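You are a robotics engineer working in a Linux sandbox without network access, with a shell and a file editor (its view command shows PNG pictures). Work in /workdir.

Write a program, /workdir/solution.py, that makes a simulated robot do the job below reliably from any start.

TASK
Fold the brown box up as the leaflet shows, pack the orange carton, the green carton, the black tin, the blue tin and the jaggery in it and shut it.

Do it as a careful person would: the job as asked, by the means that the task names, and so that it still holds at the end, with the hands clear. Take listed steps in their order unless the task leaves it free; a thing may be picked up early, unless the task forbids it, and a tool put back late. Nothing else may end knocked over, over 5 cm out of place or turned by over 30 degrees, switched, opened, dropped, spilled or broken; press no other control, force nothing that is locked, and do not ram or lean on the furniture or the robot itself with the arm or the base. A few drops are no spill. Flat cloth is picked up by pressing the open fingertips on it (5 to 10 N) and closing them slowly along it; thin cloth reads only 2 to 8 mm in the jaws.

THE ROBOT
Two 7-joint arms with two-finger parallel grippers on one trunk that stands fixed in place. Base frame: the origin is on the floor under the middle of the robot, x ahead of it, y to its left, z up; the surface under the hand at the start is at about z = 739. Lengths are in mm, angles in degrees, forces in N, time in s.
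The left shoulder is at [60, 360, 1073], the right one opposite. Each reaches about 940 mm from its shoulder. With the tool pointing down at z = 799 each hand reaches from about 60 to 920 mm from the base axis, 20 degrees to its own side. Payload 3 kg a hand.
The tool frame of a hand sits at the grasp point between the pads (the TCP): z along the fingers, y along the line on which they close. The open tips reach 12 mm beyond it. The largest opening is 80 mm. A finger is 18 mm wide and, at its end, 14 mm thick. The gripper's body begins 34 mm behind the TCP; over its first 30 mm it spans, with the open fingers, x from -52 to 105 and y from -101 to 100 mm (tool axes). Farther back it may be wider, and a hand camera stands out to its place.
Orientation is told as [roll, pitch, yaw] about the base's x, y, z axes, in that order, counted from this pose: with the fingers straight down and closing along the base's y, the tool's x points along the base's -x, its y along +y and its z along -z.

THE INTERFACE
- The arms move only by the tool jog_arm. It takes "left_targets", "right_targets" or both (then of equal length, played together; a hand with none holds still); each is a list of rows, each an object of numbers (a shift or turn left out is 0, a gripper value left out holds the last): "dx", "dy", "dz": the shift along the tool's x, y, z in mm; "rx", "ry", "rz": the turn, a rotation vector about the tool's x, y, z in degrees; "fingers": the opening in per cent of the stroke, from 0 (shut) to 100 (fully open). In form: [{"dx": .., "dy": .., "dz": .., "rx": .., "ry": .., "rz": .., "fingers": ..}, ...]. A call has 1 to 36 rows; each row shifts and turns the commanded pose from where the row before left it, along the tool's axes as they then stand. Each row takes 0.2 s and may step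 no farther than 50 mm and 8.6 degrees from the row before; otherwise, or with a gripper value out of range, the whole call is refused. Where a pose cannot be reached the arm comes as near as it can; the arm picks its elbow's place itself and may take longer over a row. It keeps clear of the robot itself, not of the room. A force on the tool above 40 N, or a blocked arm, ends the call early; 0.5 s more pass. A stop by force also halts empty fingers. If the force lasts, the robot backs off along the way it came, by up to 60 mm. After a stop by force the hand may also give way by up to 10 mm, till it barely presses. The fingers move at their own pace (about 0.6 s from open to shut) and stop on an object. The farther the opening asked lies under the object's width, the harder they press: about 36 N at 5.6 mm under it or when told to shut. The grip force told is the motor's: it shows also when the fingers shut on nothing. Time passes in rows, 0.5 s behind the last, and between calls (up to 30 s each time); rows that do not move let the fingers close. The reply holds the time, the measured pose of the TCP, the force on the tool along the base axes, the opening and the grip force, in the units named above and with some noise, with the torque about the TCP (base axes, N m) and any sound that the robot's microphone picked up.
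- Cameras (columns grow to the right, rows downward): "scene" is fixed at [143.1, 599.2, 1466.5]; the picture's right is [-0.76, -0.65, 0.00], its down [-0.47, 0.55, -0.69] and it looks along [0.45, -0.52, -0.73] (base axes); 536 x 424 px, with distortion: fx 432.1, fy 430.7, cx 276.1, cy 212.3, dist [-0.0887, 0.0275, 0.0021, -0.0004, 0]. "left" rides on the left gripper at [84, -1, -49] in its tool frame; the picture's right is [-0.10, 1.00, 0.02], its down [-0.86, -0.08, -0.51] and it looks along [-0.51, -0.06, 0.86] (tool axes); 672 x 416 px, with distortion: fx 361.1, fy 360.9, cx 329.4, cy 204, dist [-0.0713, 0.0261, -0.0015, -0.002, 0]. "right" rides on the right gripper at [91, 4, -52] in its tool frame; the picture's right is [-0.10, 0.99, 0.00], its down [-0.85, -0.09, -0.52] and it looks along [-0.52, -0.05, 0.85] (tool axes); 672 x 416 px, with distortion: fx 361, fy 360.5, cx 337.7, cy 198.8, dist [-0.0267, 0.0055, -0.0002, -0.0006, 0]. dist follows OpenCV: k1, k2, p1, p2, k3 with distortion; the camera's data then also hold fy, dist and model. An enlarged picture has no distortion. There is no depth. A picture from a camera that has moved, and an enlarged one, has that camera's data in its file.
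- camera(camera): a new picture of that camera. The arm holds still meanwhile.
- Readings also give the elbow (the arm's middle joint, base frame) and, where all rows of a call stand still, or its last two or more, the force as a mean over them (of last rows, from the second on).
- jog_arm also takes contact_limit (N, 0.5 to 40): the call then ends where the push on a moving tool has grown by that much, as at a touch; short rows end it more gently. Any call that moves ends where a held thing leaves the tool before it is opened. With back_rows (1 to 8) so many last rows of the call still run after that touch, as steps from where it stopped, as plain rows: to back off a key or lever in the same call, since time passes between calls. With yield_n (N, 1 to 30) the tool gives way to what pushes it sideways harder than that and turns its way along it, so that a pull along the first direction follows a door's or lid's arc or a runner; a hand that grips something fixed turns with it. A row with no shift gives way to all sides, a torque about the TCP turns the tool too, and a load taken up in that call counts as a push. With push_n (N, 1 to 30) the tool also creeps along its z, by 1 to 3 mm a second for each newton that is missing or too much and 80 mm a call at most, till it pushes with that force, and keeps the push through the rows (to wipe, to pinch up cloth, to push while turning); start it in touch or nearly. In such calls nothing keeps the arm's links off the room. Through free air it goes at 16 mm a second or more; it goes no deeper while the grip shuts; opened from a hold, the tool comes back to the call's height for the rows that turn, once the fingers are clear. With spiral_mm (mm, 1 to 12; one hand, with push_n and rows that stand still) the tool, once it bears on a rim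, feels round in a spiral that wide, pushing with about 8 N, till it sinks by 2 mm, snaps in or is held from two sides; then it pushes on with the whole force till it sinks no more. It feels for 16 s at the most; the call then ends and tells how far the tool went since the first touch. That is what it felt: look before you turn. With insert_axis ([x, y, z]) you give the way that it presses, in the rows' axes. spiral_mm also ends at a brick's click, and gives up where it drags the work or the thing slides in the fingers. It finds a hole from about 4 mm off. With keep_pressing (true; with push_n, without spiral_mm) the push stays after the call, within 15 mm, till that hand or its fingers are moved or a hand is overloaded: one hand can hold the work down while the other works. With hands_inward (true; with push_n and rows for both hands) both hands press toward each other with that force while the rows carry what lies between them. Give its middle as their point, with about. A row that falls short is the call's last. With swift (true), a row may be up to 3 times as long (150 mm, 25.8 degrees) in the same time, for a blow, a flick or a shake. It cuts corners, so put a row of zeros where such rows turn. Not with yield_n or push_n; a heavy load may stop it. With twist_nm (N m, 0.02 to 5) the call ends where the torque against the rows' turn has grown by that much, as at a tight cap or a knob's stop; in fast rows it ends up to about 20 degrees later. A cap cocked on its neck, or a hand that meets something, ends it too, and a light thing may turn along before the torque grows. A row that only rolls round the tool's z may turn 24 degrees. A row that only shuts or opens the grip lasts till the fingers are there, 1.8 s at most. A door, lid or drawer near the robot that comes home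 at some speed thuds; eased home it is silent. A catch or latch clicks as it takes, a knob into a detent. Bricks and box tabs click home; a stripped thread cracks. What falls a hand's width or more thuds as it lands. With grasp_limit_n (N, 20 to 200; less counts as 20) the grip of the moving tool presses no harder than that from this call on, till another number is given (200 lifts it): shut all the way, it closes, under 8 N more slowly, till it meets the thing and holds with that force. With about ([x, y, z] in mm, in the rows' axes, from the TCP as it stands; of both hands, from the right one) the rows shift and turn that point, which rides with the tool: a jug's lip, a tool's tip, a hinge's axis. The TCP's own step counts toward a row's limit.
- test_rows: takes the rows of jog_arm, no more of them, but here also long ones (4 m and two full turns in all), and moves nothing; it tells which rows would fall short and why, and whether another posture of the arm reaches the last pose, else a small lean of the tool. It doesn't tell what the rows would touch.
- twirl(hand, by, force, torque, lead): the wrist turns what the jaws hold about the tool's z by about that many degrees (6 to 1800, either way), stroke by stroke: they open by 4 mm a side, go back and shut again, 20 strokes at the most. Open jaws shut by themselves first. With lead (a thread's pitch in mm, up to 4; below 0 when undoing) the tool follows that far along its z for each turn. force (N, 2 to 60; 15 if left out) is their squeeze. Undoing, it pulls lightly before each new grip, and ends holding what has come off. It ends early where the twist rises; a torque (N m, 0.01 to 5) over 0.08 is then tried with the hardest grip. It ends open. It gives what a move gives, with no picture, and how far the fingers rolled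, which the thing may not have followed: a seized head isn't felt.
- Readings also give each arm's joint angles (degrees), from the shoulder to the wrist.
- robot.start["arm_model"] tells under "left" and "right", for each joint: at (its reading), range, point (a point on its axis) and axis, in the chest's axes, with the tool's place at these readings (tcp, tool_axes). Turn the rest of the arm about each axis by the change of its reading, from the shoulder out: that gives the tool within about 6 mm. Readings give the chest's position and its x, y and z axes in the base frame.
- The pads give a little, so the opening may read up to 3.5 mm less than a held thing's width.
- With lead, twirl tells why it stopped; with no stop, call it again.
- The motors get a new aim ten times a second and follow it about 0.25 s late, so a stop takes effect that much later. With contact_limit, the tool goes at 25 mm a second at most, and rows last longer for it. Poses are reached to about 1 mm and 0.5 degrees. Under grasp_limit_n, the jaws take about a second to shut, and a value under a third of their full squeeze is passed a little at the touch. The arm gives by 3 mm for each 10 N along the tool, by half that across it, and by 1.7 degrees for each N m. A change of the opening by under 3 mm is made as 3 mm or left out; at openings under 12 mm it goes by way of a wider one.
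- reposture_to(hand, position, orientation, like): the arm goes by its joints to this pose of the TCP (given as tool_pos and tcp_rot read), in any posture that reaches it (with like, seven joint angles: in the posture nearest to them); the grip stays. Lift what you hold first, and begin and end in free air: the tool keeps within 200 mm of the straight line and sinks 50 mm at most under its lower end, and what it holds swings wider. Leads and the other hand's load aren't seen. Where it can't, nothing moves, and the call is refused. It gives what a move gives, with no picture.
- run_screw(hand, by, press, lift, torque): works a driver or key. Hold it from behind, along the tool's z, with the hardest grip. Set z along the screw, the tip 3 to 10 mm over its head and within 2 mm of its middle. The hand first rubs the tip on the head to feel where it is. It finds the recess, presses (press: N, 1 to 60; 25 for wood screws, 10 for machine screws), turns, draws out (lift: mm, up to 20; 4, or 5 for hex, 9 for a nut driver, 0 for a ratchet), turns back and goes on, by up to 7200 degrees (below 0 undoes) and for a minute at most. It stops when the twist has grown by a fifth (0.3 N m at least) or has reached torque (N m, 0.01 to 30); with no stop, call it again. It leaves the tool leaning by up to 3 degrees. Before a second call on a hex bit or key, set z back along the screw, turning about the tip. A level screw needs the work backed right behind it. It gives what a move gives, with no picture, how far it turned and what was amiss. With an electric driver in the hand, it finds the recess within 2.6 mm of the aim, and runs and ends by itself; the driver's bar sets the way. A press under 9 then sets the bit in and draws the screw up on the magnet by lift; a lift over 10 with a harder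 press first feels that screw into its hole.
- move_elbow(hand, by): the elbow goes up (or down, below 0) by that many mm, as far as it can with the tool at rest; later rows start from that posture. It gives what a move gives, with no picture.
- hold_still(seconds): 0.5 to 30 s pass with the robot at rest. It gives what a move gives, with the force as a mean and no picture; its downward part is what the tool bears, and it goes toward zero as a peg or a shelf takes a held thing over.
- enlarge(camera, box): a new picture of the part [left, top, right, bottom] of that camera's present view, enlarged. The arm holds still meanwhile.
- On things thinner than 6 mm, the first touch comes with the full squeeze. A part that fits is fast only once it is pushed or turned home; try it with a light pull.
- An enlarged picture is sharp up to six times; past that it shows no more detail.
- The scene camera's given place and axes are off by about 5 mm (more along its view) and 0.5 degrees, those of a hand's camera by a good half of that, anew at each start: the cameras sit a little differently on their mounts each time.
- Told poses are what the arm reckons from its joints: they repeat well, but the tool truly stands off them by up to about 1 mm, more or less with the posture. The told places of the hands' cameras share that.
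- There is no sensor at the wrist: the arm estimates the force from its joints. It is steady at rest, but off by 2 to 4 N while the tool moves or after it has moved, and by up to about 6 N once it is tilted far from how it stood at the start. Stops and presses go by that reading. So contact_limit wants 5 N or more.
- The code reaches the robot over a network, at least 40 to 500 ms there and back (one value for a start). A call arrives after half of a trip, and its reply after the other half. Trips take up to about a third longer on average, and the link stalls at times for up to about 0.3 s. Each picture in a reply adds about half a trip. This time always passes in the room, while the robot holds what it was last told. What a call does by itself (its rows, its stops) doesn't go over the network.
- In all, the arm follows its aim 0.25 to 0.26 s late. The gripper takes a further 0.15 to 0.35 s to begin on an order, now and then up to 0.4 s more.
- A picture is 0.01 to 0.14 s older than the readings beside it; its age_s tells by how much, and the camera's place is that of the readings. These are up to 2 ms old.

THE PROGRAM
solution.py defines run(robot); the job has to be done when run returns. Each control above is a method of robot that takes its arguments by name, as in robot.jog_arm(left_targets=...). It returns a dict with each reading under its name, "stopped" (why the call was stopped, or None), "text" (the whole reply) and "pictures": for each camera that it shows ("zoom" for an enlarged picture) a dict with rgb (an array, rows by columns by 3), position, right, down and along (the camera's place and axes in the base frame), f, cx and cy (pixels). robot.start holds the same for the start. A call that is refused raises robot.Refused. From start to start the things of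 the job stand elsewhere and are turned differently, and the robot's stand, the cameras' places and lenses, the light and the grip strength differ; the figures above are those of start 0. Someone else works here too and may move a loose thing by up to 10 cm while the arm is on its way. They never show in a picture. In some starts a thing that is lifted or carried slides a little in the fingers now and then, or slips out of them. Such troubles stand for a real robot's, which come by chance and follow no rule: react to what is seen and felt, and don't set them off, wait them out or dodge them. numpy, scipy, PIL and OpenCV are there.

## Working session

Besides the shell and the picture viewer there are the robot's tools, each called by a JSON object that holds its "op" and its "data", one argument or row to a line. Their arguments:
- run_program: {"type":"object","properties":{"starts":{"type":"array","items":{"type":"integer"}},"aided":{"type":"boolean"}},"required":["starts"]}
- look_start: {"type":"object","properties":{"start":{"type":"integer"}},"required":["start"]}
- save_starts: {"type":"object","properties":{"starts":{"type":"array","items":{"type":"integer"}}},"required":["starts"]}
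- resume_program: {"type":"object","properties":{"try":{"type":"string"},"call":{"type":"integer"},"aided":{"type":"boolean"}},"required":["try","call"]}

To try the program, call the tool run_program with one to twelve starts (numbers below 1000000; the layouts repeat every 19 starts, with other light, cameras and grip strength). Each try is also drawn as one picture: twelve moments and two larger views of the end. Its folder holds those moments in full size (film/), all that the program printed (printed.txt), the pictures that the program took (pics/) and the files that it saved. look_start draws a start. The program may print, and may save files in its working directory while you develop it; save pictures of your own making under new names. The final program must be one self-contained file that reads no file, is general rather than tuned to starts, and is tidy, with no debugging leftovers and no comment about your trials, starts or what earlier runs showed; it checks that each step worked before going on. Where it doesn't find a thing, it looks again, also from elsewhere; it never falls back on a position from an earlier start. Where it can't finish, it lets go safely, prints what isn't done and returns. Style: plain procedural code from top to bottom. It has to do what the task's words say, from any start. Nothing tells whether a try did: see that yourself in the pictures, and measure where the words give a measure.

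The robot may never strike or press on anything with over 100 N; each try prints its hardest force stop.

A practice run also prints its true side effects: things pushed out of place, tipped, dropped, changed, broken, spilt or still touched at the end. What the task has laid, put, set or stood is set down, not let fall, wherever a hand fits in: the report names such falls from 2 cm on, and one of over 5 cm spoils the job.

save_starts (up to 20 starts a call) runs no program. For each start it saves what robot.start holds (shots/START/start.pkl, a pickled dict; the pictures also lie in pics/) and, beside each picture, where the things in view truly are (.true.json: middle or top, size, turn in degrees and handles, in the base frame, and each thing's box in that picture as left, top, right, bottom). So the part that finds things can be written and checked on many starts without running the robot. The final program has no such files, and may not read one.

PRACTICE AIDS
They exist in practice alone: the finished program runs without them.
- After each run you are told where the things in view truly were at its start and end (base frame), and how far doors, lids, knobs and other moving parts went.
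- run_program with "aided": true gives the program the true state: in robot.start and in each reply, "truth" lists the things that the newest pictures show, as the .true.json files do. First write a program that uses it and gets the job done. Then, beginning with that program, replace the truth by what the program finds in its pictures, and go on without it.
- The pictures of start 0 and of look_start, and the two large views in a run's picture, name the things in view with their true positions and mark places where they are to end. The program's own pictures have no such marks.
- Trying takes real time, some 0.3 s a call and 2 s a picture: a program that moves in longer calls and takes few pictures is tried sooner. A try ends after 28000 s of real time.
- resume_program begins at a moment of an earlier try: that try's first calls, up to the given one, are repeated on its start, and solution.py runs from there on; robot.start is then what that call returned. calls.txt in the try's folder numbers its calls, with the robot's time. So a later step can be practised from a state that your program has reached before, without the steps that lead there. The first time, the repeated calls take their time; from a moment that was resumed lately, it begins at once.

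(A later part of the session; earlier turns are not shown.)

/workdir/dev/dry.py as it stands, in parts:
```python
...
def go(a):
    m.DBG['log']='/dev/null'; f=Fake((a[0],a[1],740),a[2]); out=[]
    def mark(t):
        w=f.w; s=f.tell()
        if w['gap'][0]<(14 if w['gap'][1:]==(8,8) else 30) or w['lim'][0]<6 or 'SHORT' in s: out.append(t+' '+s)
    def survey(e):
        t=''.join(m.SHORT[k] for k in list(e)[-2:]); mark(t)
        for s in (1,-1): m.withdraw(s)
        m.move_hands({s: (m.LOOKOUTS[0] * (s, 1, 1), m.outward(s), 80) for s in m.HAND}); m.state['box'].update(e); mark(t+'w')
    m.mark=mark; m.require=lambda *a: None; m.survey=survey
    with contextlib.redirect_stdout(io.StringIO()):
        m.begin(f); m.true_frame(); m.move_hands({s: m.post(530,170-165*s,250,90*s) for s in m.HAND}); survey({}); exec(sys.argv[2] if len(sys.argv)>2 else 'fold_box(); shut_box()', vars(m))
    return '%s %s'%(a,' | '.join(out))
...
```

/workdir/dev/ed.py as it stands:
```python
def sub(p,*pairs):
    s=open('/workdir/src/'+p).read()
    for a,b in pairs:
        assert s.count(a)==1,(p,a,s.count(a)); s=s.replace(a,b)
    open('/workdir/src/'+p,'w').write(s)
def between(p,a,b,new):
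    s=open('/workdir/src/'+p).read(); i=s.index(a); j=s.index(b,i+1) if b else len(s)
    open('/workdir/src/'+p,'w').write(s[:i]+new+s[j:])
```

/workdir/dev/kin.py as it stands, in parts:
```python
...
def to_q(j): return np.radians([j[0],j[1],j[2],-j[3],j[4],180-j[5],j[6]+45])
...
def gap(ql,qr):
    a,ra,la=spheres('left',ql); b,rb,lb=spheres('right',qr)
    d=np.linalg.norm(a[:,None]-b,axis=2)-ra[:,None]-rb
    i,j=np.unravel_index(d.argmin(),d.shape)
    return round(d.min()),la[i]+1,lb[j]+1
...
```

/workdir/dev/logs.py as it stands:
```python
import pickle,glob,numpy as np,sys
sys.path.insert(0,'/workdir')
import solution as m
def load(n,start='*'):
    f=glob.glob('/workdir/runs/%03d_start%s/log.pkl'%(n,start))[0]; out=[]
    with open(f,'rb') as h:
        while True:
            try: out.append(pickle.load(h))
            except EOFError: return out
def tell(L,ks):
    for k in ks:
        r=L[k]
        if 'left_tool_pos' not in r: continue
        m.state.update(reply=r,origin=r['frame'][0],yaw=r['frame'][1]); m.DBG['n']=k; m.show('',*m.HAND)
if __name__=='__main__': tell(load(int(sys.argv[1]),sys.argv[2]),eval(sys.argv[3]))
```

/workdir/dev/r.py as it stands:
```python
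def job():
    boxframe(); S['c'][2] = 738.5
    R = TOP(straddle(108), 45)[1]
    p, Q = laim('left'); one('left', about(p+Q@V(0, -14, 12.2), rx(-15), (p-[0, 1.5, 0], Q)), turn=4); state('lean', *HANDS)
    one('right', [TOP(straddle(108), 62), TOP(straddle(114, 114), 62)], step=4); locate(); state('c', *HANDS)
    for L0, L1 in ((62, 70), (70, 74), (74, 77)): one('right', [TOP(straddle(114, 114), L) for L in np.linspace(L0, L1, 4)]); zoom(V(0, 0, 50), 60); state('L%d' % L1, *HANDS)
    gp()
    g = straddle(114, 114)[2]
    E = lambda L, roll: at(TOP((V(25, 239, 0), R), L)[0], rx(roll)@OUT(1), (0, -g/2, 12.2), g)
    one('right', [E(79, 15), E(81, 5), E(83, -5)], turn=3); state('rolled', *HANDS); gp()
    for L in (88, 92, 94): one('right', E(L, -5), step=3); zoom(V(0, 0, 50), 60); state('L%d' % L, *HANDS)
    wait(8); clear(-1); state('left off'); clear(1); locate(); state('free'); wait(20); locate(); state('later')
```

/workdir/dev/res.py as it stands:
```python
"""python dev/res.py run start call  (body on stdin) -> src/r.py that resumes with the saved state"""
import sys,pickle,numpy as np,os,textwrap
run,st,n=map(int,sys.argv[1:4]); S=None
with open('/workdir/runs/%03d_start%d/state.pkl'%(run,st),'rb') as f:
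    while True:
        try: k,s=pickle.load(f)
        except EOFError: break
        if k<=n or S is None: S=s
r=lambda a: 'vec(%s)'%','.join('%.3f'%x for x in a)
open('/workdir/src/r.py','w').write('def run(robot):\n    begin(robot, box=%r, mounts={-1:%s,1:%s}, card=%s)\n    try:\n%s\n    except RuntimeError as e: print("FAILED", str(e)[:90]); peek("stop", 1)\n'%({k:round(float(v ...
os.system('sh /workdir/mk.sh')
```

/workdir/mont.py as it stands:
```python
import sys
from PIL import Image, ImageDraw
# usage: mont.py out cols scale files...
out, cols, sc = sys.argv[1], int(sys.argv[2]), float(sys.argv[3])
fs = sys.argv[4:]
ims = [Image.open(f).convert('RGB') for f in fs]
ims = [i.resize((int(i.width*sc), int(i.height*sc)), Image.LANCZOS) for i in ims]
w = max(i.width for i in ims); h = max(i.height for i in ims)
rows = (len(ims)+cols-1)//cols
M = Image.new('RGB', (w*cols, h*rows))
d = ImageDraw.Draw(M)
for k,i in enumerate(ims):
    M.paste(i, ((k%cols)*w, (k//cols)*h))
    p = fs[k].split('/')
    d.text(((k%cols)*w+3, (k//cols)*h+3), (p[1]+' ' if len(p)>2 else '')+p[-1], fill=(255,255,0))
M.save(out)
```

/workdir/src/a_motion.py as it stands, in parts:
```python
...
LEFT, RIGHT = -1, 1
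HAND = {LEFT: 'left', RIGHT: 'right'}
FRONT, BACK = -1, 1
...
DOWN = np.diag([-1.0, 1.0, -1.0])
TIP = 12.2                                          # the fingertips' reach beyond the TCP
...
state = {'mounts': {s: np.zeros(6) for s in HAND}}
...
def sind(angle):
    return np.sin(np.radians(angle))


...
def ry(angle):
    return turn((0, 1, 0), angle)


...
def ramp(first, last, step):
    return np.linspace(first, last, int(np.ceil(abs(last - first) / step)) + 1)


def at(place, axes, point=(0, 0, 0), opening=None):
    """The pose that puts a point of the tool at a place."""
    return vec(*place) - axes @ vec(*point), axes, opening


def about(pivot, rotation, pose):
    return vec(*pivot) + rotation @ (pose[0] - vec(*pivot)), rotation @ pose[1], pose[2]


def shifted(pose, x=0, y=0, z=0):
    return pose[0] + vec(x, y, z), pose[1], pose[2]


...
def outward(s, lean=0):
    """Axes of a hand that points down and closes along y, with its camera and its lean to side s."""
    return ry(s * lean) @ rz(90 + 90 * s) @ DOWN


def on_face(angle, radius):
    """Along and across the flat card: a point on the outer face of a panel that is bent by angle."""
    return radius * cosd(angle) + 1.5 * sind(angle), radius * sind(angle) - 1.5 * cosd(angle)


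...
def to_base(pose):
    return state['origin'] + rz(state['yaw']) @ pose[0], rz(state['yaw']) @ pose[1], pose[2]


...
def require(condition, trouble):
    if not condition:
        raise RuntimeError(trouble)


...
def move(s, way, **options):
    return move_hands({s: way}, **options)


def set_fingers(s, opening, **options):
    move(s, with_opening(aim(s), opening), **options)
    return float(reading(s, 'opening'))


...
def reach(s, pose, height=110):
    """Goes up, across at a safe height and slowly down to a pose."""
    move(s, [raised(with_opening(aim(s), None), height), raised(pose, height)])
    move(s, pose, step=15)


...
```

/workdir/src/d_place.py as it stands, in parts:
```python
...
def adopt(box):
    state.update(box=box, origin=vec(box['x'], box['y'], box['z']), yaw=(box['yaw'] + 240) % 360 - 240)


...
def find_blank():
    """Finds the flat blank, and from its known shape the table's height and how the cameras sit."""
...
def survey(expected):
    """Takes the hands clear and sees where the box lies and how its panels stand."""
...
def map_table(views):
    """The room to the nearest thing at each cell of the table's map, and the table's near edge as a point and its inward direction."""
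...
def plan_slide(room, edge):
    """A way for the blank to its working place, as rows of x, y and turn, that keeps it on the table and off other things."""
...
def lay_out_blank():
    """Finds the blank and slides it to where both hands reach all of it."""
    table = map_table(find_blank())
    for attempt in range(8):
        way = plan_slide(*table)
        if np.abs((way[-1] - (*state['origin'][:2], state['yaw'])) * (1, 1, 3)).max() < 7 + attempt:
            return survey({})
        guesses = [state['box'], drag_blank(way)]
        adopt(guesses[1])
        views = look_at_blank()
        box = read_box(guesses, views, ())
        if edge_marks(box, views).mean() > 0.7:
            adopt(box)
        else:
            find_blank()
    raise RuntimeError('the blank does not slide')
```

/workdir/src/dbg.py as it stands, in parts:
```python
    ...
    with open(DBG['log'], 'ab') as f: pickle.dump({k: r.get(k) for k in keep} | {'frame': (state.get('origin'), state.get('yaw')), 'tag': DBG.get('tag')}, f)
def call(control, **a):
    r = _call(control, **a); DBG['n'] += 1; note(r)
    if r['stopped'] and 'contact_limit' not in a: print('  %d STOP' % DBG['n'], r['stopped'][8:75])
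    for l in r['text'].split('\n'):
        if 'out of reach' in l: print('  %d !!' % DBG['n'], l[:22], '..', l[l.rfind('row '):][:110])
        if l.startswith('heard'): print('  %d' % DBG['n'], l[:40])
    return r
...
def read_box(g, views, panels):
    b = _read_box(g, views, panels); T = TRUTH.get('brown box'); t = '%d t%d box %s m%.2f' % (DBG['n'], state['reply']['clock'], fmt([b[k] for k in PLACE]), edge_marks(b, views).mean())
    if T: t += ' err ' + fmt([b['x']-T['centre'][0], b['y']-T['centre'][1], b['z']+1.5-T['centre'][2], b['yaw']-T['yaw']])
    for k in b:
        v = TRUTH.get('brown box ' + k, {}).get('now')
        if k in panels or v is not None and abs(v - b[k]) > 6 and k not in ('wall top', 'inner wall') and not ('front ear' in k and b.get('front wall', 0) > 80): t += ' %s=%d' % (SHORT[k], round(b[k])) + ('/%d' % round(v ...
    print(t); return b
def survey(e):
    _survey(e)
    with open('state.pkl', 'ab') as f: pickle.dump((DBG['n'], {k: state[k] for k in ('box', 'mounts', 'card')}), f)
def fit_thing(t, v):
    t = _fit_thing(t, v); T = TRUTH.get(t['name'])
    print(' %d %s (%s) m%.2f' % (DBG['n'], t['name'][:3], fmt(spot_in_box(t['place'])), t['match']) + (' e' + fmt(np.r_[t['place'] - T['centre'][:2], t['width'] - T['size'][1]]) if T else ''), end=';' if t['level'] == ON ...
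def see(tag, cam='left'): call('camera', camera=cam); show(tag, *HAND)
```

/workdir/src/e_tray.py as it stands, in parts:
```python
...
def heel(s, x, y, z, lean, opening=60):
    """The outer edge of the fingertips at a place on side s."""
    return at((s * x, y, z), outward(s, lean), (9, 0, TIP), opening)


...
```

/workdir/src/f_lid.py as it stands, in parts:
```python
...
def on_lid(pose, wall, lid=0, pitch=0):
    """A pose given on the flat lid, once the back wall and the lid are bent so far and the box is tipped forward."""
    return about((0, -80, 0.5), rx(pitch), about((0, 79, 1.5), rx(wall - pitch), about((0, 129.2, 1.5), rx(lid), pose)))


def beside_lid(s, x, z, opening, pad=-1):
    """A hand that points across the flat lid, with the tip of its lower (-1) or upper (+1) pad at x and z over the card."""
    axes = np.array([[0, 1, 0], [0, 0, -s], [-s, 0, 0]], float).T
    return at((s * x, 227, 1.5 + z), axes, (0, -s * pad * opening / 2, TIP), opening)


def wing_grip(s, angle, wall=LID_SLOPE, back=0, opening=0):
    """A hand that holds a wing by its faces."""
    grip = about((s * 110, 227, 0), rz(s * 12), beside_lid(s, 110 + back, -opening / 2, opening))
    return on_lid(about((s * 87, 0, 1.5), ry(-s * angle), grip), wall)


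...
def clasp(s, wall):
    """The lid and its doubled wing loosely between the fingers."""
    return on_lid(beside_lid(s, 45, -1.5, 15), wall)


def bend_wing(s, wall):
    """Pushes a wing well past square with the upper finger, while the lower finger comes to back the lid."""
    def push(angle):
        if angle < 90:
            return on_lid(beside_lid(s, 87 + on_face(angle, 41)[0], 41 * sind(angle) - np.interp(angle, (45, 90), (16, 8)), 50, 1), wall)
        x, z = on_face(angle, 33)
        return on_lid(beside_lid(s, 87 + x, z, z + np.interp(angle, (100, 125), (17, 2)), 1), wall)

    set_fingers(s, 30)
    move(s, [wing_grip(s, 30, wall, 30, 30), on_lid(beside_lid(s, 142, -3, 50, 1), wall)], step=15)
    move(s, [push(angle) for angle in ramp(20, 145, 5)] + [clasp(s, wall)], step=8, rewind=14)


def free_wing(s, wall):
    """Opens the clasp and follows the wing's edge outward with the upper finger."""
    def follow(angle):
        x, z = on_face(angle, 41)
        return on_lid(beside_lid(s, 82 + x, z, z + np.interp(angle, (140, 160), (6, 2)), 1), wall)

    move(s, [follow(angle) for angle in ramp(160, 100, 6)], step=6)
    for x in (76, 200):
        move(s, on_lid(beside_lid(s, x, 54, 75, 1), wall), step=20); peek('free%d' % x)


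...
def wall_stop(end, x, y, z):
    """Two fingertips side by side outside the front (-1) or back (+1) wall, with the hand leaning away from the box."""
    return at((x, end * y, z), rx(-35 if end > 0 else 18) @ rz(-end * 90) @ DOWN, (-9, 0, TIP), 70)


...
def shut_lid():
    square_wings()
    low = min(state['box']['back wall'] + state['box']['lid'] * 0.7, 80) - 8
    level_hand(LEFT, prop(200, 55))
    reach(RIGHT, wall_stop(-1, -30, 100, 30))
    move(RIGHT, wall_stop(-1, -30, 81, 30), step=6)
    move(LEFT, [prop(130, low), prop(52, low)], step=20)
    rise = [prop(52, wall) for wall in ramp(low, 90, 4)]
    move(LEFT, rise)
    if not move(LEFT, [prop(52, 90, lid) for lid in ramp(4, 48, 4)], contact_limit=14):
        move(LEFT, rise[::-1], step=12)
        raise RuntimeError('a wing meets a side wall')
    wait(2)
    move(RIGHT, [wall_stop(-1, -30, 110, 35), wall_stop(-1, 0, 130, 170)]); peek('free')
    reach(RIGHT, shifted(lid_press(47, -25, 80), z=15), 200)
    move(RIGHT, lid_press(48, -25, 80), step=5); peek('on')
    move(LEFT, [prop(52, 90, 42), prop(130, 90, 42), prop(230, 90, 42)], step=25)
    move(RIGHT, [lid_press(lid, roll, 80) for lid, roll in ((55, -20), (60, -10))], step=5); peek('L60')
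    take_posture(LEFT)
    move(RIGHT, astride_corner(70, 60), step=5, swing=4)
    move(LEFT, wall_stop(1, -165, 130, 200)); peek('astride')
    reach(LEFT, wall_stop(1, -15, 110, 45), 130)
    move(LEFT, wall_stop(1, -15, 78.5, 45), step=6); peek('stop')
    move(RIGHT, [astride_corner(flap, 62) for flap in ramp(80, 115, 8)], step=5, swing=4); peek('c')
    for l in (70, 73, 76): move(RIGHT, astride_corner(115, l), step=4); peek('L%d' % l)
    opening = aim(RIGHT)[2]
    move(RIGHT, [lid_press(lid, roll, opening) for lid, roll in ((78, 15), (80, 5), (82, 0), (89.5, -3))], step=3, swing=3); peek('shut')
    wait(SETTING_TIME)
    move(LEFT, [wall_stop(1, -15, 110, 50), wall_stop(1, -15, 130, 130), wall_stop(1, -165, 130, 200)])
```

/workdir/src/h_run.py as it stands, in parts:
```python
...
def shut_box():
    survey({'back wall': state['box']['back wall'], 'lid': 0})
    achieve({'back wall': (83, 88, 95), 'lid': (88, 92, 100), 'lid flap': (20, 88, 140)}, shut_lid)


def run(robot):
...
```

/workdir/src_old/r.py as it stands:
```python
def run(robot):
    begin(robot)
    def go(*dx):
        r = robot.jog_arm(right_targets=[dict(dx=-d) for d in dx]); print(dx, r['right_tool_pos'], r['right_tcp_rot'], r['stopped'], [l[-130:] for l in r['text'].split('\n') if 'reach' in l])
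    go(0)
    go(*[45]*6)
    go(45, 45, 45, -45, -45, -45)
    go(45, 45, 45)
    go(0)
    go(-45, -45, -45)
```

```bash
cd /workdir/dev; python - <<'E'
from ed import *
between('f_lid.py','def bend_wing(','def free_wing(','''def bend_wing(s, wall):
    """Pushes a wing well past square with the upper finger, while the lower finger comes to back the lid."""
    def at_edge(angle):
        x, z, early = 87 + on_face(angle, 41)[0], 41 * sind(angle), np.interp(angle, (55, 85), (1, 0))
        return about((s * x, 0, 1.5 + z), ry(-s * 12 * early), beside_lid(s, x, z - 8 + 3 * early, 50, 1))

    def at_face(angle):
        x, z = on_face(angle, 33)
        return beside_lid(s, 87 + x, z, z + np.interp(angle, (100, 125), (17, 2)), 1)

    arc = [at_edge(angle) for angle in ramp(25, 85, 5)] + [at_face(angle) for angle in ramp(90, 145, 5)]
    set_fingers(s, 30)
    move(s, [wing_grip(s, 30, wall, 30, 30), on_lid(shifted(arc[0], x=s * 15), wall)], step=15)
    move(s, [on_lid(pose, wall) for pose in arc] + [clasp(s, wall)], step=8, rewind=14)


''')
s=open('/workdir/src/f_lid.py').read().replace('wall_stop(-1,','wall_stop(FRONT,').replace('wall_stop(1,','wall_stop(BACK,').replace("outside the front (-1) or back (+1) wall","outside the front or the back wall")
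s+='''

def push_from_edge():
    """Slides the shut box back till all of it stands on the table."""
    place, inward = state['edge']
    way = 15 - min((to_base(at((s * 93, -81, 0), DOWN))[0] - place) @ inward for s in HAND)
    if way > 5:
        reach(RIGHT, wall_stop(FRONT, 0, 100, 25))
        move(RIGHT, [wall_stop(FRONT, 0, y, 25) for y in (81 - way, 81 - way, 100)], step=5)
        x, y, _ = to_base(at((0, way, 0), DOWN))[0]
        adopt(dict(state['box'], x=x, y=y))
        survey({'lid': 92})
        require(state['box']['lid'] > 88, 'the lid has come open again')

'''
open('/workdir/src/f_lid.py','w').write(s)
sub('d_place.py',("    table = map_table(find_blank())\n","    room, state['edge'] = map_table(find_blank())\n"),("plan_slide(*table)","plan_slide(room, state['edge'])"))
sub('h_run.py',("}, shut_lid)\n","}, shut_lid)\n    push_from_edge()\n"))
sub('dbg.py',("def call(control, **a):","def say(*a, **k):\n    with open('notes.txt', 'a') as f: print(*a, file=f, **k)\ndef call(control, **a):"),
("if l.startswith('heard'): print(","if l.startswith('heard'): (say if l.strip() == 'heard: click, click' else print)("),
("    print(t); return b","    say(t); return b"),("    print(' %d %s (%s) m","    say(' %d %s (%s) m"),("('box', 'mounts', 'card')","('box', 'mounts', 'card', 'edge')"),
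("if 'out of reach' in l: print(","if 'out of reach' in l: DBG['oor'] = DBG.get('oor', 0) + 1; (print if DBG['oor'] < 4 else say)("),
("if r['stopped'] and 'contact_limit' not in a: print(","if r['stopped']: (say if 'contact_limit' in a or 'left the tool' in r['stopped'] else print)("))
s=open('res.py').read().replace("card=%s)","card=%s, edge=(%s,%s))").replace("r(S['card']),","r(S['card']),*map(r,S.get('edge',((0,0,0),(1,0,0)))),"); open('res.py','w').write(s)
E
cd ..; : > src/r.py; sh mk.sh; sed -i 's/m.begin(f); m.true_frame();/m.begin(f,edge=(m.vec(a[0]-75,a[1],0),m.vec(1,0,0))); m.true_frame();/' dev/dry.py; OMP_NUM_THREADS=1 python dev/dry.py ALL | cut -c1-200; rm -f notes.txt
```

```text
(473, 160, -76) LSLFE gap  28(5,7) lim 31l4 | stop gap  28(5,7) lim 26l2
(448, 216, -76) stop gap  25(5,7) lim 29l2 | c gap  29(5,7) lim 30l2
(512, 202, -86) LSLFE gap  13(8,8) lim  7l4[-46 -62  23] [92 43 27] | cw gap  47(8,8) lim  5r7 | stop gap  16(5,7) lim 23l2[-15  93  48] [ 10 -41 120] | c gap  21(5,7) lim 25l2[-15  93  48] [ 10 -42 1
(499, 160, -77) LSLFE gap  29(5,7) lim 36l4 | stop gap  25(5,7) lim 24l2 | c gap  29(5,7) lim 26l2
(436, 189, -75) LSLFE gap  28(5,7) lim 24l4 | stop gap  29(5,7) lim 29l2
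(444, 157, -75) LSLFE gap  28(5,7) lim 26l4
(532, 174, -78) LSLFE gap  13(8,8) lim  8l4[-46 -62  23] [92 43 27] | stop gap  21(5,7) lim 22l2[-15  93  48] [ 10 -41 120] | c gap  25(5,7) lim 24l2
(529, 207, -85) LSLFE gap  13(8,8) lim  9l4[-46 -62  23] [91 43 27] | cw gap  49(8,8) lim  0r7 SHORT r 6 | stop gap  16(5,7) lim 22l2[-15  93  48] [ 10 -41 120] | c gap  20(5,7) lim 24l2[-15  93  48] 
(444, 189, -72) LSLFE gap  28(5,7) lim 24l4
(448, 216, -73) LSLFE gap  29(5,7) lim 25l4 | stop gap  27(5,7) lim 29l2
```

{"op": "run_program", "data": {
  "starts": [9,13,62,74],
  "aided": true
}}

```text
start 9: the program ran to its end; ended at 557 s after 258 calls; force stops 3, the hardest at 48 N; side effects: none; picture: runs/079_start9/film.png
truly, at the start (base frame, mm): brown box middle [524.0, 251.0, 750.0], turned 5.0 degrees; orange carton middle [645.0, -177.0, 766.0], turned 151.0 degrees; brown box inside top [524.0, 253.0, 752.0], turned 5.0 degrees; green carton middle [691.0, -114.0, 766.0], turned -116.0 degrees; black tin middle [635.0, -76.0, 767.0], turned 71.0 degrees; blue tin middle [574.0, -144.0, 767.0], turned -73.0 degrees; jaggery middle [549.0, -18.0, 767.0], turned -88.0 degrees; brown box right side middle [641.0, 261.0, 750.0], turned to 0.0 degrees (shut 90.0, open 0.0); brown box right front ear middle [649.0, 156.0, 750.0], turned to -0.0 degrees (shut 90.0, open 0.0); brown box front wall middle [533.0, 147.0, 750.0], turned to -0.0 degrees (shut 90.0, open 0.0); brown box wall top middle [535.0, 119.0, 750.0], turned to -0.0 degrees (shut 90.0, open 0.0); remedy leaflet middle [868.0, 293.0, 881.0], turned -76.0 degrees; brown box right back ear middle [632.0, 364.0, 750.0], turned to 0.0 degrees (shut 90.0, open 0.0); brown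 box inner wall middle [537.0, 91.0, 750.0], turned to -0.0 degrees (shut 90.0, open 0.0); remedy board middle [619.0, -98.0, 753.0], turned -130.0 degrees; brown box back wall middle [516.0, 355.0, 750.0], turned to -0.0 degrees (shut 90.0, open 0.0)
truly, at the end (base frame, mm): brown box middle [459.0, 143.0, 750.0], turned -60.0 degrees; orange carton middle [645.0, -177.0, 766.0], turned 151.0 degrees; brown box inside top [460.0, 144.0, 752.0], turned -60.0 degrees; green carton middle [691.0, -114.0, 766.0], turned -116.0 degrees; black tin middle [635.0, -76.0, 767.0], turned 71.0 degrees; blue tin middle [574.0, -144.0, 767.0], turned -73.0 degrees; jaggery middle [549.0, -18.0, 767.0], turned -88.0 degrees; brown box left back ear middle [490.0, 286.0, 775.0], turned to -35.6 degrees (shut 90.0, open 0.0); brown box right side middle [504.0, 64.0, 775.0], turned to 90.1 degrees (shut 90.0, open 0.0); brown box right back ear middle [598.0, 101.0, 775.0], turned to -30.7 degrees (shut 90.0, open 0.0); brown box left side middle [413.0, 222.0, 775.0], turned to 90.1 degrees (shut 90.0, open 0.0); brown box inner wall middle [382.0, 99.0, 811.0], turned to 35.2 degrees (shut 90.0, open 0.0); brown box right front ear middle [423.0, 51.0, 775.0], turned to 89.3 degrees (shut 90.0, open 0.0); brown box left front ear middle [362.0, 159.0, 775.0], turned to 89.3 degrees (shut 90.0, open 0.0); brown box wall top middle [364.0, 89.0, 793.0], turned to 56.3 degrees (shut 90.0, open 0.0); remedy board middle [619.0, -98.0, 753.0], turned -130.0 degrees
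truly, parts that move: brown box right side turns from 90 (shut) to 0 (open) degrees: 0 at the start, 0 to 154.6 on the way, 90.1 at the end; brown box right front ear turns from 90 (shut) to 0 (open) degrees: -0 at the start, -58.3 to 154.2 on the way, 89.3 at the end; brown box front wall turns from 90 (shut) to 0 (open) degrees: -0 at the start, -0.1 to 90.7 on the way, 52 at the end; brown box wall top turns from 90 (shut) to 0 (open) degrees: -0 at the start, -0 to 98.3 on the way, 56.3 at the end; brown box right back ear turns from 90 (shut) to 0 (open) degrees: 0 at the start, -58.2 to 0.2 on the way, -30.7 at the end; brown box inner wall turns from 90 (shut) to 0 (open) degrees: -0 at the start, -0 to 62.9 on the way, 35.2 at the end; brown box back wall turns from 90 (shut) to 0 (open) degrees: -0 at the start, -1.3 to 14 on the way, -0 at the end; brown box left back ear turns from 90 (shut) to 0 (open) degrees: 0 at the start, -65.2 to 0.3 on the way, -35.6 at the end
  196 STOP in row 10 (left hand): the force on the tool passed its limit at 40
  retry: stopped in row 10 (left hand): the force on the tool passed its limit at 40 N (the reading
197 trouble: l(-39.3,89.5,17.9)F(-1,-1,-1)g75.1 r(50.5,-71.0,24.5)F(1,-0,-0)g24.5 box(-1,-1,2)y-1t0 LBE=-36 LS=90 LFE=90 IW=63 WT=97 FW=89 RW=1 RBE=-31 RS=90 RFE=90
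  218 STOP in row 36 (right hand): the force on the tool passed its limit at 4
  retry: stopped in row 36 (right hand): the force on the tool passed its limit at 46 N (the readin
219 trouble: l(-39.8,91.1,17.7)F(0,2,1)g74.9 r(50.2,-56.2,66.4)F(-0,-1,4)g42.1 box(-0,4,2)y-0t0 LFE=89 LW=1 IW=36 WT=75 FW=68 RFE=89
  240 STOP in row 36 (right hand): the force on the tool passed its limit at 4
  retry: stopped in row 36 (right hand): the force on the tool passed its limit at 48 N (the readin
241 trouble: l(-39.3,91.3,17.9)F(0,0,0)g74.7 r(51.3,-54.8,66.6)F(1,-2,4)g44.5 box(0,3,2)y1t0 WT=76 FW=74
Not done: folding, packing, shutting (the front wall and the inner wall will not stay in place).

start 13: the program ran to its end; ended at 464 s after 215 calls; force stops 0; side effects: none; picture: runs/079_start13/film.png
truly, at the start (base frame, mm): brown box middle [606.0, 252.0, 733.0], turned 56.0 degrees; orange carton middle [835.0, -233.0, 750.0], turned 84.0 degrees; brown box inside top [604.0, 253.0, 735.0], turned 56.0 degrees; green carton middle [713.0, -264.0, 750.0], turned 114.0 degrees; black tin middle [813.0, -124.0, 750.0], turned 73.0 degrees; blue tin middle [703.0, -188.0, 750.0], turned 149.0 degrees; jaggery middle [738.0, -74.0, 750.0], turned 44.0 degrees; brown box front wall middle [692.0, 194.0, 733.0], turned to -0.0 degrees (shut 90.0, open 0.0); brown box wall top middle [716.0, 178.0, 733.0], turned to -0.0 degrees (shut 90.0, open 0.0); brown box inner wall middle [739.0, 163.0, 733.0], turned to 0.0 degrees (shut 90.0, open 0.0); brown box left front ear middle [628.0, 97.0, 733.0], turned to -0.0 degrees (shut 90.0, open 0.0); brown box left side middle [540.0, 156.0, 733.0], turned to 0.0 degrees (shut 90.0, open 0.0); brown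 box right front ear middle [758.0, 290.0, 733.0], turned to -0.0 degrees (shut 90.0, open 0.0); brown box right side middle [671.0, 349.0, 733.0], turned to -0.0 degrees (shut 90.0, open 0.0); brown box back wall middle [519.0, 311.0, 733.0], turned to -0.0 degrees (shut 90.0, open 0.0); brown box left back ear middle [454.0, 214.0, 733.0], turned to 0.0 degrees (shut 90.0, open 0.0)
truly, at the end (base frame, mm): brown box middle [538.0, 176.0, 733.0], turned -78.0 degrees; brown box inside top [540.0, 176.0, 735.0], turned -78.0 degrees; black tin middle [813.0, -124.0, 750.0], turned 73.0 degrees; jaggery middle [738.0, -74.0, 750.0], turned 44.0 degrees; brown box right back ear middle [659.0, 96.0, 758.0], turned to -26.4 degrees (shut 90.0, open 0.0); brown box left back ear middle [612.0, 303.0, 757.0], turned to -30.5 degrees (shut 90.0, open 0.0); brown box left side middle [518.0, 267.0, 758.0], turned to 84.7 degrees (shut 90.0, open 0.0); brown box right side middle [558.0, 86.0, 758.0], turned to 90.0 degrees (shut 90.0, open 0.0); brown box left front ear middle [451.0, 223.0, 761.0], turned to 91.2 degrees (shut 90.0, open 0.0); brown box right front ear middle [478.0, 99.0, 758.0], turned to 90.1 degrees (shut 90.0, open 0.0); brown box back wall middle [640.0, 198.0, 733.0], turned to -0.0 degrees (shut 90.0, open 0.0); brown box left lid wing middle [717.0, 324.0, 733.0], turned to 0.1 degrees (shut 90.0, open 0.0); brown box right lid wing middle [763.0, 117.0, 734.0], turned to 1.3 degrees (shut 90.0, open 0.0); brown box lid middle [737.0, 220.0, 733.0], turned to 0.0 degrees (shut 90.0, open 0.0); brown box front wall middle [436.0, 153.0, 734.0], turned to 2.6 degrees (shut 90.0, open 0.0); brown box wall top middle [409.0, 147.0, 736.0], turned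 to 0.0 degrees (shut 90.0, open 0.0)
truly, parts that move: brown box front wall turns from 90 (shut) to 0 (open) degrees: -0 at the start, -0 to 14.8 on the way, 2.6 at the end; brown box wall top turns from 90 (shut) to 0 (open) degrees: -0 at the start, -0 to -0 on the way, 0 at the end; brown box inner wall turns from 90 (shut) to 0 (open) degrees: 0 at the start, 0 to 0 on the way, -0 at the end; brown box left front ear turns from 90 (shut) to 0 (open) degrees: -0 at the start, -57.7 to 154.9 on the way, 91.2 at the end; brown box left side turns from 90 (shut) to 0 (open) degrees: 0 at the start, 0 to 154.4 on the way, 84.7 at the end; brown box right front ear turns from 90 (shut) to 0 (open) degrees: -0 at the start, -51.6 to 153.8 on the way, 90.1 at the end; brown box right side turns from 90 (shut) to 0 (open) degrees: -0 at the start, -0 to 152.6 on the way, 90 at the end; brown box back wall turns from 90 (shut) to 0 (open) degrees: -0 at the start, -2.1 to 13.5 on the way, -0 at the end
Not done: folding, packing, shutting (the front wall will not stay in place).

start 62: the program ran to its end; ended at 551 s after 240 calls; force stops 3, the hardest at 46 N; side effects: none; picture: runs/079_start62/film.png
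truly, at the start (base frame, mm): brown box middle [405.0, 227.0, 744.0], turned -55.0 degrees; orange carton middle [591.0, -13.0, 761.0], turned -137.0 degrees; brown box inside top [406.0, 228.0, 745.0], turned -55.0 degrees; green carton middle [488.0, 5.0, 761.0], turned -163.0 degrees; black tin middle [492.0, -72.0, 761.0], turned 141.0 degrees; blue tin middle [605.0, -114.0, 761.0], turned -65.0 degrees; jaggery middle [570.0, -170.0, 761.0], turned 2.0 degrees; brown box right lid wing middle [634.0, 260.0, 744.0], turned to 0.0 degrees (shut 90.0, open 0.0); brown box lid middle [570.0, 345.0, 744.0], turned to 0.0 degrees (shut 90.0, open 0.0); brown box right back ear middle [557.0, 192.0, 744.0], turned to 0.0 degrees (shut 90.0, open 0.0); brown box lid flap middle [647.0, 399.0, 744.0], turned to 0.0 degrees (shut 90.0, open 0.0); brown box back wall middle [490.0, 287.0, 744.0], turned to -0.0 degrees (shut 90.0, open 0.0); brown box left lid wing middle [511.0, 433.0, 744.0], turned to 0.0 degrees (shut 90.0, open 0.0); remedy board middle [552.0, -88.0, 747.0], turned 2.0 degrees; brown box right side middle [472.0, 132.0, 744.0], turned to 0.0 degrees (shut 90.0, open 0.0); brown box left back ear middle [422.0, 382.0, 744.0], turned to 0.0 degrees (shut 90.0, open 0.0)
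truly, at the end (base frame, mm): brown box middle [467.0, 221.0, 744.0], turned -75.0 degrees; orange carton middle [591.0, -14.0, 761.0], turned -137.0 degrees; brown box inside top [469.0, 222.0, 745.0], turned -75.0 degrees; green carton middle [488.0, 5.0, 761.0], turned -163.0 degrees; black tin middle [492.0, -72.0, 761.0], turned 141.0 degrees; blue tin middle [605.0, -114.0, 761.0], turned -65.0 degrees; jaggery middle [570.0, -170.0, 761.0], turned 2.0 degrees; brown box left back ear middle [535.0, 350.0, 769.0], turned to -35.2 degrees (shut 90.0, open 0.0); brown box left side middle [444.0, 309.0, 769.0], turned to 90.4 degrees (shut 90.0, open 0.0); brown box right side middle [491.0, 133.0, 769.0], turned to 90.2 degrees (shut 90.0, open 0.0); brown box right back ear middle [591.0, 145.0, 769.0], turned to -29.3 degrees (shut 90.0, open 0.0); brown box inner wall middle [382.0, 198.0, 805.0], turned to 33.2 degrees (shut 90.0, open 0.0); brown box right front ear middle [410.0, 142.0, 769.0], turned to 89.5 degrees (shut 90.0, open 0.0); brown box left front ear middle [378.0, 262.0, 769.0], turned to 89.4 degrees (shut 90.0, open 0.0); brown box wall top middle [362.0, 193.0, 787.0], turned to 56.5 degrees (shut 90.0, open 0.0); brown box back wall middle [568.0, 248.0, 744.0], turned to -0.0 degrees (shut 90.0, open 0.0)
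truly, parts that move: brown box right lid wing turns from 90 (shut) to 0 (open) degrees: 0 at the start, 0 to 1.4 on the way, 1.3 at the end; brown box lid turns from 90 (shut) to 0 (open) degrees: 0 at the start, 0 to 0 on the way, 0 at the end; brown box right back ear turns from 90 (shut) to 0 (open) degrees: 0 at the start, -55.6 to 0.2 on the way, -29.3 at the end; brown box lid flap turns from 90 (shut) to 0 (open) degrees: 0 at the start, 0 to 0 on the way, 0 at the end; brown box back wall turns from 90 (shut) to 0 (open) degrees: -0 at the start, -0 to 13.8 on the way, -0 at the end; brown box left lid wing turns from 90 (shut) to 0 (open) degrees: 0 at the start, 0 to 1.4 on the way, 0.1 at the end; brown box right side turns from 90 (shut) to 0 (open) degrees: 0 at the start, 0 to 153.8 on the way, 90.2 at the end; brown box left back ear turns from 90 (shut) to 0 (open) degrees: 0 at the start, -64.2 to 0.2 on the way, -35.2 at the end
  178 STOP in row 6 (left hand): the force on the tool passed its limit at 40 
  retry: stopped in row 6 (left hand): the force on the tool passed its limit at 40 N (the readings
179 trouble: l(-40.2,89.3,17.6)F(-1,2,0)g74.8 r(51.7,-69.5,23.8)F(-0,1,0)g26.6 box(0,-1,2)y-0t0 LBE=-35 RFE=90 LS=90 RS=90 FW=89 RBE=-29 RW=1 WT=97 IW=61 LFE=90
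  200 STOP in row 36 (right hand): the force on the tool passed its limit at 4
  retry: stopped in row 36 (right hand): the force on the tool passed its limit at 43 N (the readin
201 trouble: l(-41.0,91.2,17.6)F(-1,0,4)g74.8 r(51.4,-57.2,65.9)F(-0,-0,5)g42.6 box(-1,3,2)y-0t0 RFE=89 FW=75 WT=78 IW=34 LFE=89
  222 STOP in row 36 (right hand): the force on the tool passed its limit at 4
  retry: stopped in row 36 (right hand): the force on the tool passed its limit at 46 N (the readin
223 trouble: l(-41.4,92.1,17.5)F(-4,2,2)g74.6 r(50.5,-56.2,65.0)F(2,-1,4)g55.2 box(-1,3,2)y0t0 RFE=90 FW=72 IW=33
Not done: folding, packing, shutting (the front wall and the inner wall will not stay in place).

start 74: the program ran to its end; ended at 443 s after 196 calls; force stops 0; side effects: none; picture: runs/079_start74/film.png
truly, at the start (base frame, mm): brown box middle [589.0, 204.0, 746.0], turned -102.0 degrees; orange carton middle [617.0, -193.0, 762.0], turned -96.0 degrees; brown box inside top [591.0, 204.0, 747.0], turned -102.0 degrees; green carton middle [539.0, -198.0, 762.0], turned -75.0 degrees; blue tin middle [625.0, -89.0, 763.0], turned 32.0 degrees; jaggery middle [556.0, -31.0, 763.0], turned 14.0 degrees; brown box front wall middle [487.0, 226.0, 746.0], turned to -0.0 degrees (shut 90.0, open 0.0); brown box wall top middle [460.0, 232.0, 746.0], turned to -0.0 degrees (shut 90.0, open 0.0); brown box inner wall middle [432.0, 238.0, 746.0], turned to -0.0 degrees (shut 90.0, open 0.0); brown box left front ear middle [511.0, 340.0, 746.0], turned to -0.0 degrees (shut 90.0, open 0.0); brown box left side middle [614.0, 319.0, 746.0], turned to 0.0 degrees (shut 90.0, open 0.0); brown box right front ear middle [462.0, 112.0, 746.0], turned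 to -0.0 degrees (shut 90.0, open 0.0); brown box right side middle [565.0, 90.0, 746.0], turned to 0.0 degrees (shut 90.0, open 0.0); brown box back wall middle [691.0, 183.0, 746.0], turned to -0.0 degrees (shut 90.0, open 0.0); brown box left back ear middle [715.0, 297.0, 746.0], turned to 0.0 degrees (shut 90.0, open 0.0); remedy board middle [567.0, -115.0, 748.0], turned -173.0 degrees
truly, at the end (base frame, mm): brown box middle [533.0, 209.0, 746.0], turned -84.0 degrees; orange carton middle [617.0, -193.0, 762.0], turned -96.0 degrees; brown box inside top [534.0, 209.0, 747.0], turned -84.0 degrees; black tin middle [533.0, -90.0, 763.0], turned -23.0 degrees; blue tin middle [625.0, -89.0, 763.0], turned 32.0 degrees; jaggery middle [556.0, -31.0, 763.0], turned 14.0 degrees; brown box right back ear middle [644.0, 115.0, 771.0], turned to -27.3 degrees (shut 90.0, open 0.0); brown box left back ear middle [620.0, 327.0, 769.0], turned to -31.9 degrees (shut 90.0, open 0.0); brown box right side middle [542.0, 118.0, 771.0], turned to 90.0 degrees (shut 90.0, open 0.0); brown box left side middle [523.0, 302.0, 771.0], turned to 85.4 degrees (shut 90.0, open 0.0); brown box left front ear middle [451.0, 265.0, 773.0], turned to 90.4 degrees (shut 90.0, open 0.0); brown box right front ear middle [464.0, 139.0, 771.0], turned to 90.1 degrees (shut 90.0, open 0.0); brown box back wall middle [636.0, 220.0, 746.0], turned to -0.0 degrees (shut 90.0, open 0.0); brown box left lid wing middle [727.0, 336.0, 746.0], turned to 0.4 degrees (shut 90.0, open 0.0); brown box right lid wing middle [749.0, 125.0, 746.0], turned to 1.3 degrees (shut 90.0, open 0.0); remedy board middle [567.0, -115.0, 748.0], turned -173.0 degrees
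truly, parts that move: brown box front wall turns from 90 (shut) to 0 (open) degrees: -0 at the start, -0.6 to 15.2 on the way, 3.6 at the end; brown box wall top turns from 90 (shut) to 0 (open) degrees: -0 at the start, -0 to -0 on the way, -0 at the end; brown box inner wall turns from 90 (shut) to 0 (open) degrees: -0 at the start, -0 to -0 on the way, -0 at the end; brown box left front ear turns from 90 (shut) to 0 (open) degrees: -0 at the start, -59.5 to 153.9 on the way, 90.4 at the end; brown box left side turns from 90 (shut) to 0 (open) degrees: 0 at the start, 0 to 154.9 on the way, 85.4 at the end; brown box right front ear turns from 90 (shut) to 0 (open) degrees: -0 at the start, -52.6 to 153.5 on the way, 90.1 at the end; brown box right side turns from 90 (shut) to 0 (open) degrees: 0 at the start, 0 to 152.9 on the way, 90 at the end; brown box back wall turns from 90 (shut) to 0 (open) degrees: -0 at the start, -2.1 to 13.6 on the way, -0 at the end
Not done: folding, packing, shutting (the front wall will not stay in place).
```

```bash
cd /workdir/dev; python logs.py 79 62 "range(168,180)" | cut -c1-110; python logs.py 74 13 "range(214,223)" | cut -c1-110; python logs.py 74 17 "range(178,186)" | cut -c1-110; cd ..; ls runs/079_start62/pics | grep zoom; python mont.py pics/a.png 2 1 $(ls runs/079_start62/pics/*zoom.png | head -2); grep -n "def roll_front" -A22 src_old/*.py | cut -c1-200 | head -40
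```

```text
168 : l(-40.4,89.7,17.2)F(-5,-2,17)g74.8 r(53.6,-185.0,110.3)F(-0,0,-1)g49.8
169 : l(-40.3,89.7,17.2)F(-4,-2,18)g74.8 r(53.6,-185.2,25.7)F(-1,0,1)g49.8
170 : l(-40.2,90.0,17.2)F(-2,-1,18)g74.8 r(53.7,-18.0,69.2)F(1,-2,7)g49.8
171 : l(-40.2,90.0,17.2)F(-3,-1,18)g74.8 r(53.7,-18.0,69.1)F(1,-1,6)g49.8
172 : l(-40.2,89.9,17.3)F(-3,-1,18)g74.8 r(53.1,-102.0,129.1)F(-0,-0,0)g49.8
173 : l(-40.2,89.9,17.3)F(-3,-1,18)g74.8 r(51.4,-175.8,125.4)F(-0,1,-0)g49.8
174 : l(-40.2,89.9,17.3)F(-2,-2,18)g74.8 r(51.4,-175.5,73.9)F(-2,1,0)g49.8
175 : l(-40.0,90.0,17.3)F(-2,-1,18)g74.8 r(50.9,-59.8,46.9)F(-1,-1,5)g43.3
176 : l(-40.0,90.0,17.3)F(-2,-1,18)g74.8 r(51.8,-65.9,23.0)F(1,2,4)g29.3
177 : l(-40.2,89.3,17.6)F(-1,2,0)g74.8 r(51.7,-69.5,23.8)F(-0,1,0)g26.6
179 : l(-40.3,89.4,17.6)F(-1,2,0)g79.8 r(51.6,-69.4,23.9)F(0,0,0)g26.6
214 : l(-39.4,90.2,17.5)F(0,-5,15)g74.9 r(51.4,-76.3,25.2)F(0,9,4)g15.5
215 : l(-39.4,90.2,17.5)F(0,-5,15)g74.9 r(51.2,-78.7,25.2)F(-0,5,5)g9.9
216 : l(-39.4,90.3,17.5)F(0,-4,14)g74.9 r(51.2,-78.8,24.0)F(5,-1,21)g9.4
217 : l(-39.4,90.5,17.5)F(1,-4,14)g74.9 r(51.0,-78.1,24.0)F(0,1,0)g16.4
218 : l(-39.4,90.5,17.5)F(1,-5,15)g74.9 r(51.1,-81.5,23.2)F(1,3,0)g16.9
219 : l(-39.5,90.5,17.5)F(1,-4,15)g74.9 r(50.5,-82.3,61.7)F(-0,0,0)g59.6
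220 : l(-39.5,90.5,17.5)F(0,-4,14)g74.9 r(51.4,-81.7,130.1)F(2,0,-1)g59.6
221 : l(-39.5,90.5,17.5)F(1,-4,14)g74.9 r(234.4,-67.1,170.1)F(1,0,0)g79.7
222 : l(-39.5,90.5,17.5)F(0,-4,15)g74.9 r(235.5,-67.0,170.6)F(-0,1,0)g79.7
178 : l(-39.6,90.5,17.7)F(-0,-3,19)g75.0 r(51.2,-76.3,25.5)F(-3,11,2)g13.9
179 : l(-39.7,90.5,17.7)F(0,-2,18)g75.0 r(51.3,-78.0,25.4)F(-1,5,4)g9.9
180 : l(-39.7,90.6,17.7)F(-0,-1,18)g75.0 r(50.9,-78.3,23.7)F(5,0,21)g9.3
181 : l(-39.7,90.7,17.7)F(-0,-2,19)g75.0 r(50.4,-78.1,23.9)F(-1,0,-1)g16.4
182 : l(-39.7,90.7,17.7)F(0,-2,19)g75.0 r(51.5,-80.6,23.4)F(-2,1,-2)g16.7
183 : l(-39.7,90.7,17.7)F(0,-2,18)g75.0 r(51.2,-81.3,62.7)F(-0,1,-2)g59.8
184 : l(-39.7,90.7,17.7)F(0,-2,18)g75.0 r(51.6,-81.5,129.5)F(-3,1,-2)g59.8
185 : l(-39.7,90.7,17.7)F(-0,-1,18)g75.0 r(237.6,-37.7,170.2)F(-2,-0,-2)g79.7
217_zoom.json
217_zoom.png
240_zoom.json
240_zoom.png
264_zoom.json
264_zoom.png
src_old/e_tray.py:117:def roll_front():
src_old/e_tray.py-118-    """Rolls the inner wall down over the ears and presses its tabs into their slots."""
src_old/e_tray.py-119-    def inner_finger(y, z, opening):
src_old/e_tray.py-120-        return at((51, y, z), outward(RIGHT), (0, -opening / 2, TIP), opening)
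src_old/e_tray.py-121-
src_old/e_tray.py-122-    def roll(angle):
src_old/e_tray.py-123-        y, z = on_face(angle, np.interp(angle, (0, 66), (32, 46)))
src_old/e_tray.py-124-        return inner_finger(y - 72.5, 51.3 - z, y + 9)
src_old/e_tray.py-125-
src_old/e_tray.py-126-    def astride(z, opening):
src_old/e_tray.py-127-        return at((51, -75.7, z), outward(RIGHT), (0, 0, TIP), opening)
src_old/e_tray.py-128-
src_old/e_tray.py-129-    reach(RIGHT, inner_finger(-150, 62, 50), 125)
src_old/e_tray.py-130-    move(RIGHT, [inner_finger(y, z, 50) for y, z in ((-110, 64), (-80, 66), (-60, 64), (-42, 54))]
src_old/e_tray.py-131-         + [roll(angle) for angle in ramp(0, 30, 5)], step=5)
src_old/e_tray.py-132-    withdraw(LEFT)
src_old/e_tray.py-133-    move(RIGHT, [roll(angle) for angle in ramp(30, 66, 4)] + [inner_finger(gap - 80.5, 9.5, gap) for gap in ramp(25, 10, 3)])
src_old/e_tray.py-134-    set_fingers(RIGHT, 0, grasp_limit_n=20)
src_old/e_tray.py-135-    move(RIGHT, astride(1, 0), step=2)
src_old/e_tray.py-136-    set_fingers(RIGHT, 16, grasp_limit_n=200)
src_old/e_tray.py-137-    move(RIGHT, [astride(15, 16), astride(25, 30)], step=4)
src_old/e_tray.py-138-
src_old/e_tray.py-139-
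```

View /workdir/pics/a.png

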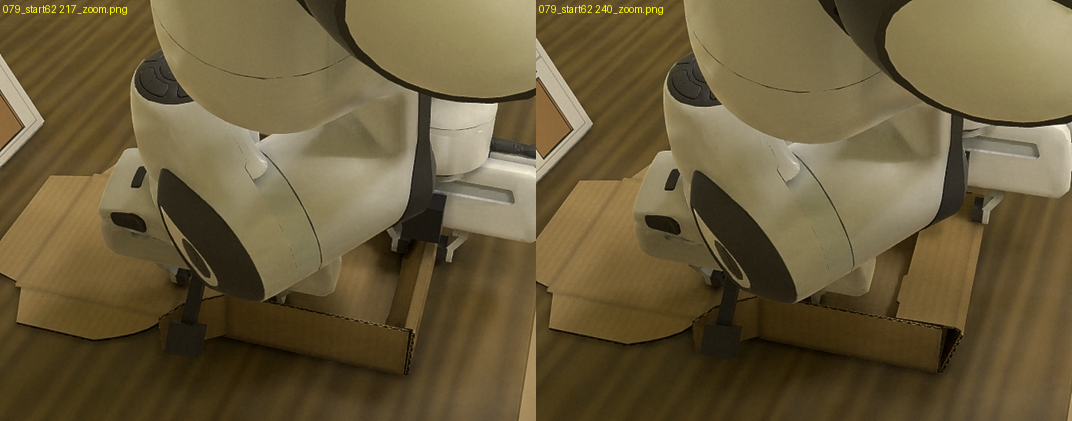

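```bash
cd /workdir/dev; python - <<'E'
from logs import *
from kin import *
L=load(79,62); print(L[177]['stopped']); 
for k in (175,176,177): r=L[k]; print(r['left_joint angles'],r['right_joint angles'],gap(to_q(r['left_joint angles']),to_q(r['right_joint angles'])))
for st,k in ((13,214),(17,178)): r=load(74,st)[k]; print(r['left_joint angles'],r['right_joint angles'],gap(to_q(r['left_joint angles']),to_q(r['right_joint angles'])))
E
cd ..; python dev/res.py 79 62 176 <<'E'
state['aim'][LEFT]=to_base(heel(LEFT,45,90,-2.5,18,75))
def inner_finger(y, z, opening): return at((51, y, z), outward(RIGHT), (0, -opening / 2, TIP), opening)
for y0 in range(-56,-75,-3):
    move(RIGHT, [inner_finger(y, 10.5, y + 87) for y in ramp(y0, y0-2, 1)]); see(str(y0-2),'right')
E
```

```text
stopped in row 6 (left hand): the force on the tool passed its limit at 40 N (the readings are from after the stop); the commanded pose is now the measured one
[-44.6, 39.9, 39.8, 139.8, -41.7, 9.7, -47.7] [18.4, 46.4, 39.3, 108.5, -44.2, 41.5, -19.2] (52, 8, 8)
[-44.6, 39.8, 39.8, 139.8, -41.7, 9.7, -47.7] [19.8, 48.5, 37.3, 108.5, -46.0, 39.2, -17.8] (54, 8, 8)
[-44.8, 39.7, 40.0, 140.0, -41.7, 9.6, -47.8] [20.0, 47.9, 37.1, 109.5, -46.4, 38.4, -17.0] (57, 8, 8)
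[-43.5, 58.8, 47.7, 112.2, -45.8, 31.1, -56.3] [19.6, 56.5, 35.1, 92.6, -43.8, 44.5, -20.0] (51, 5, 6)
[-44.6, 53.4, 47.4, 119.5, -43.9, 27.3, -55.4] [18.3, 52.3, 36.6, 99.4, -44.3, 42.9, -16.9] (53, 5, 6)
```

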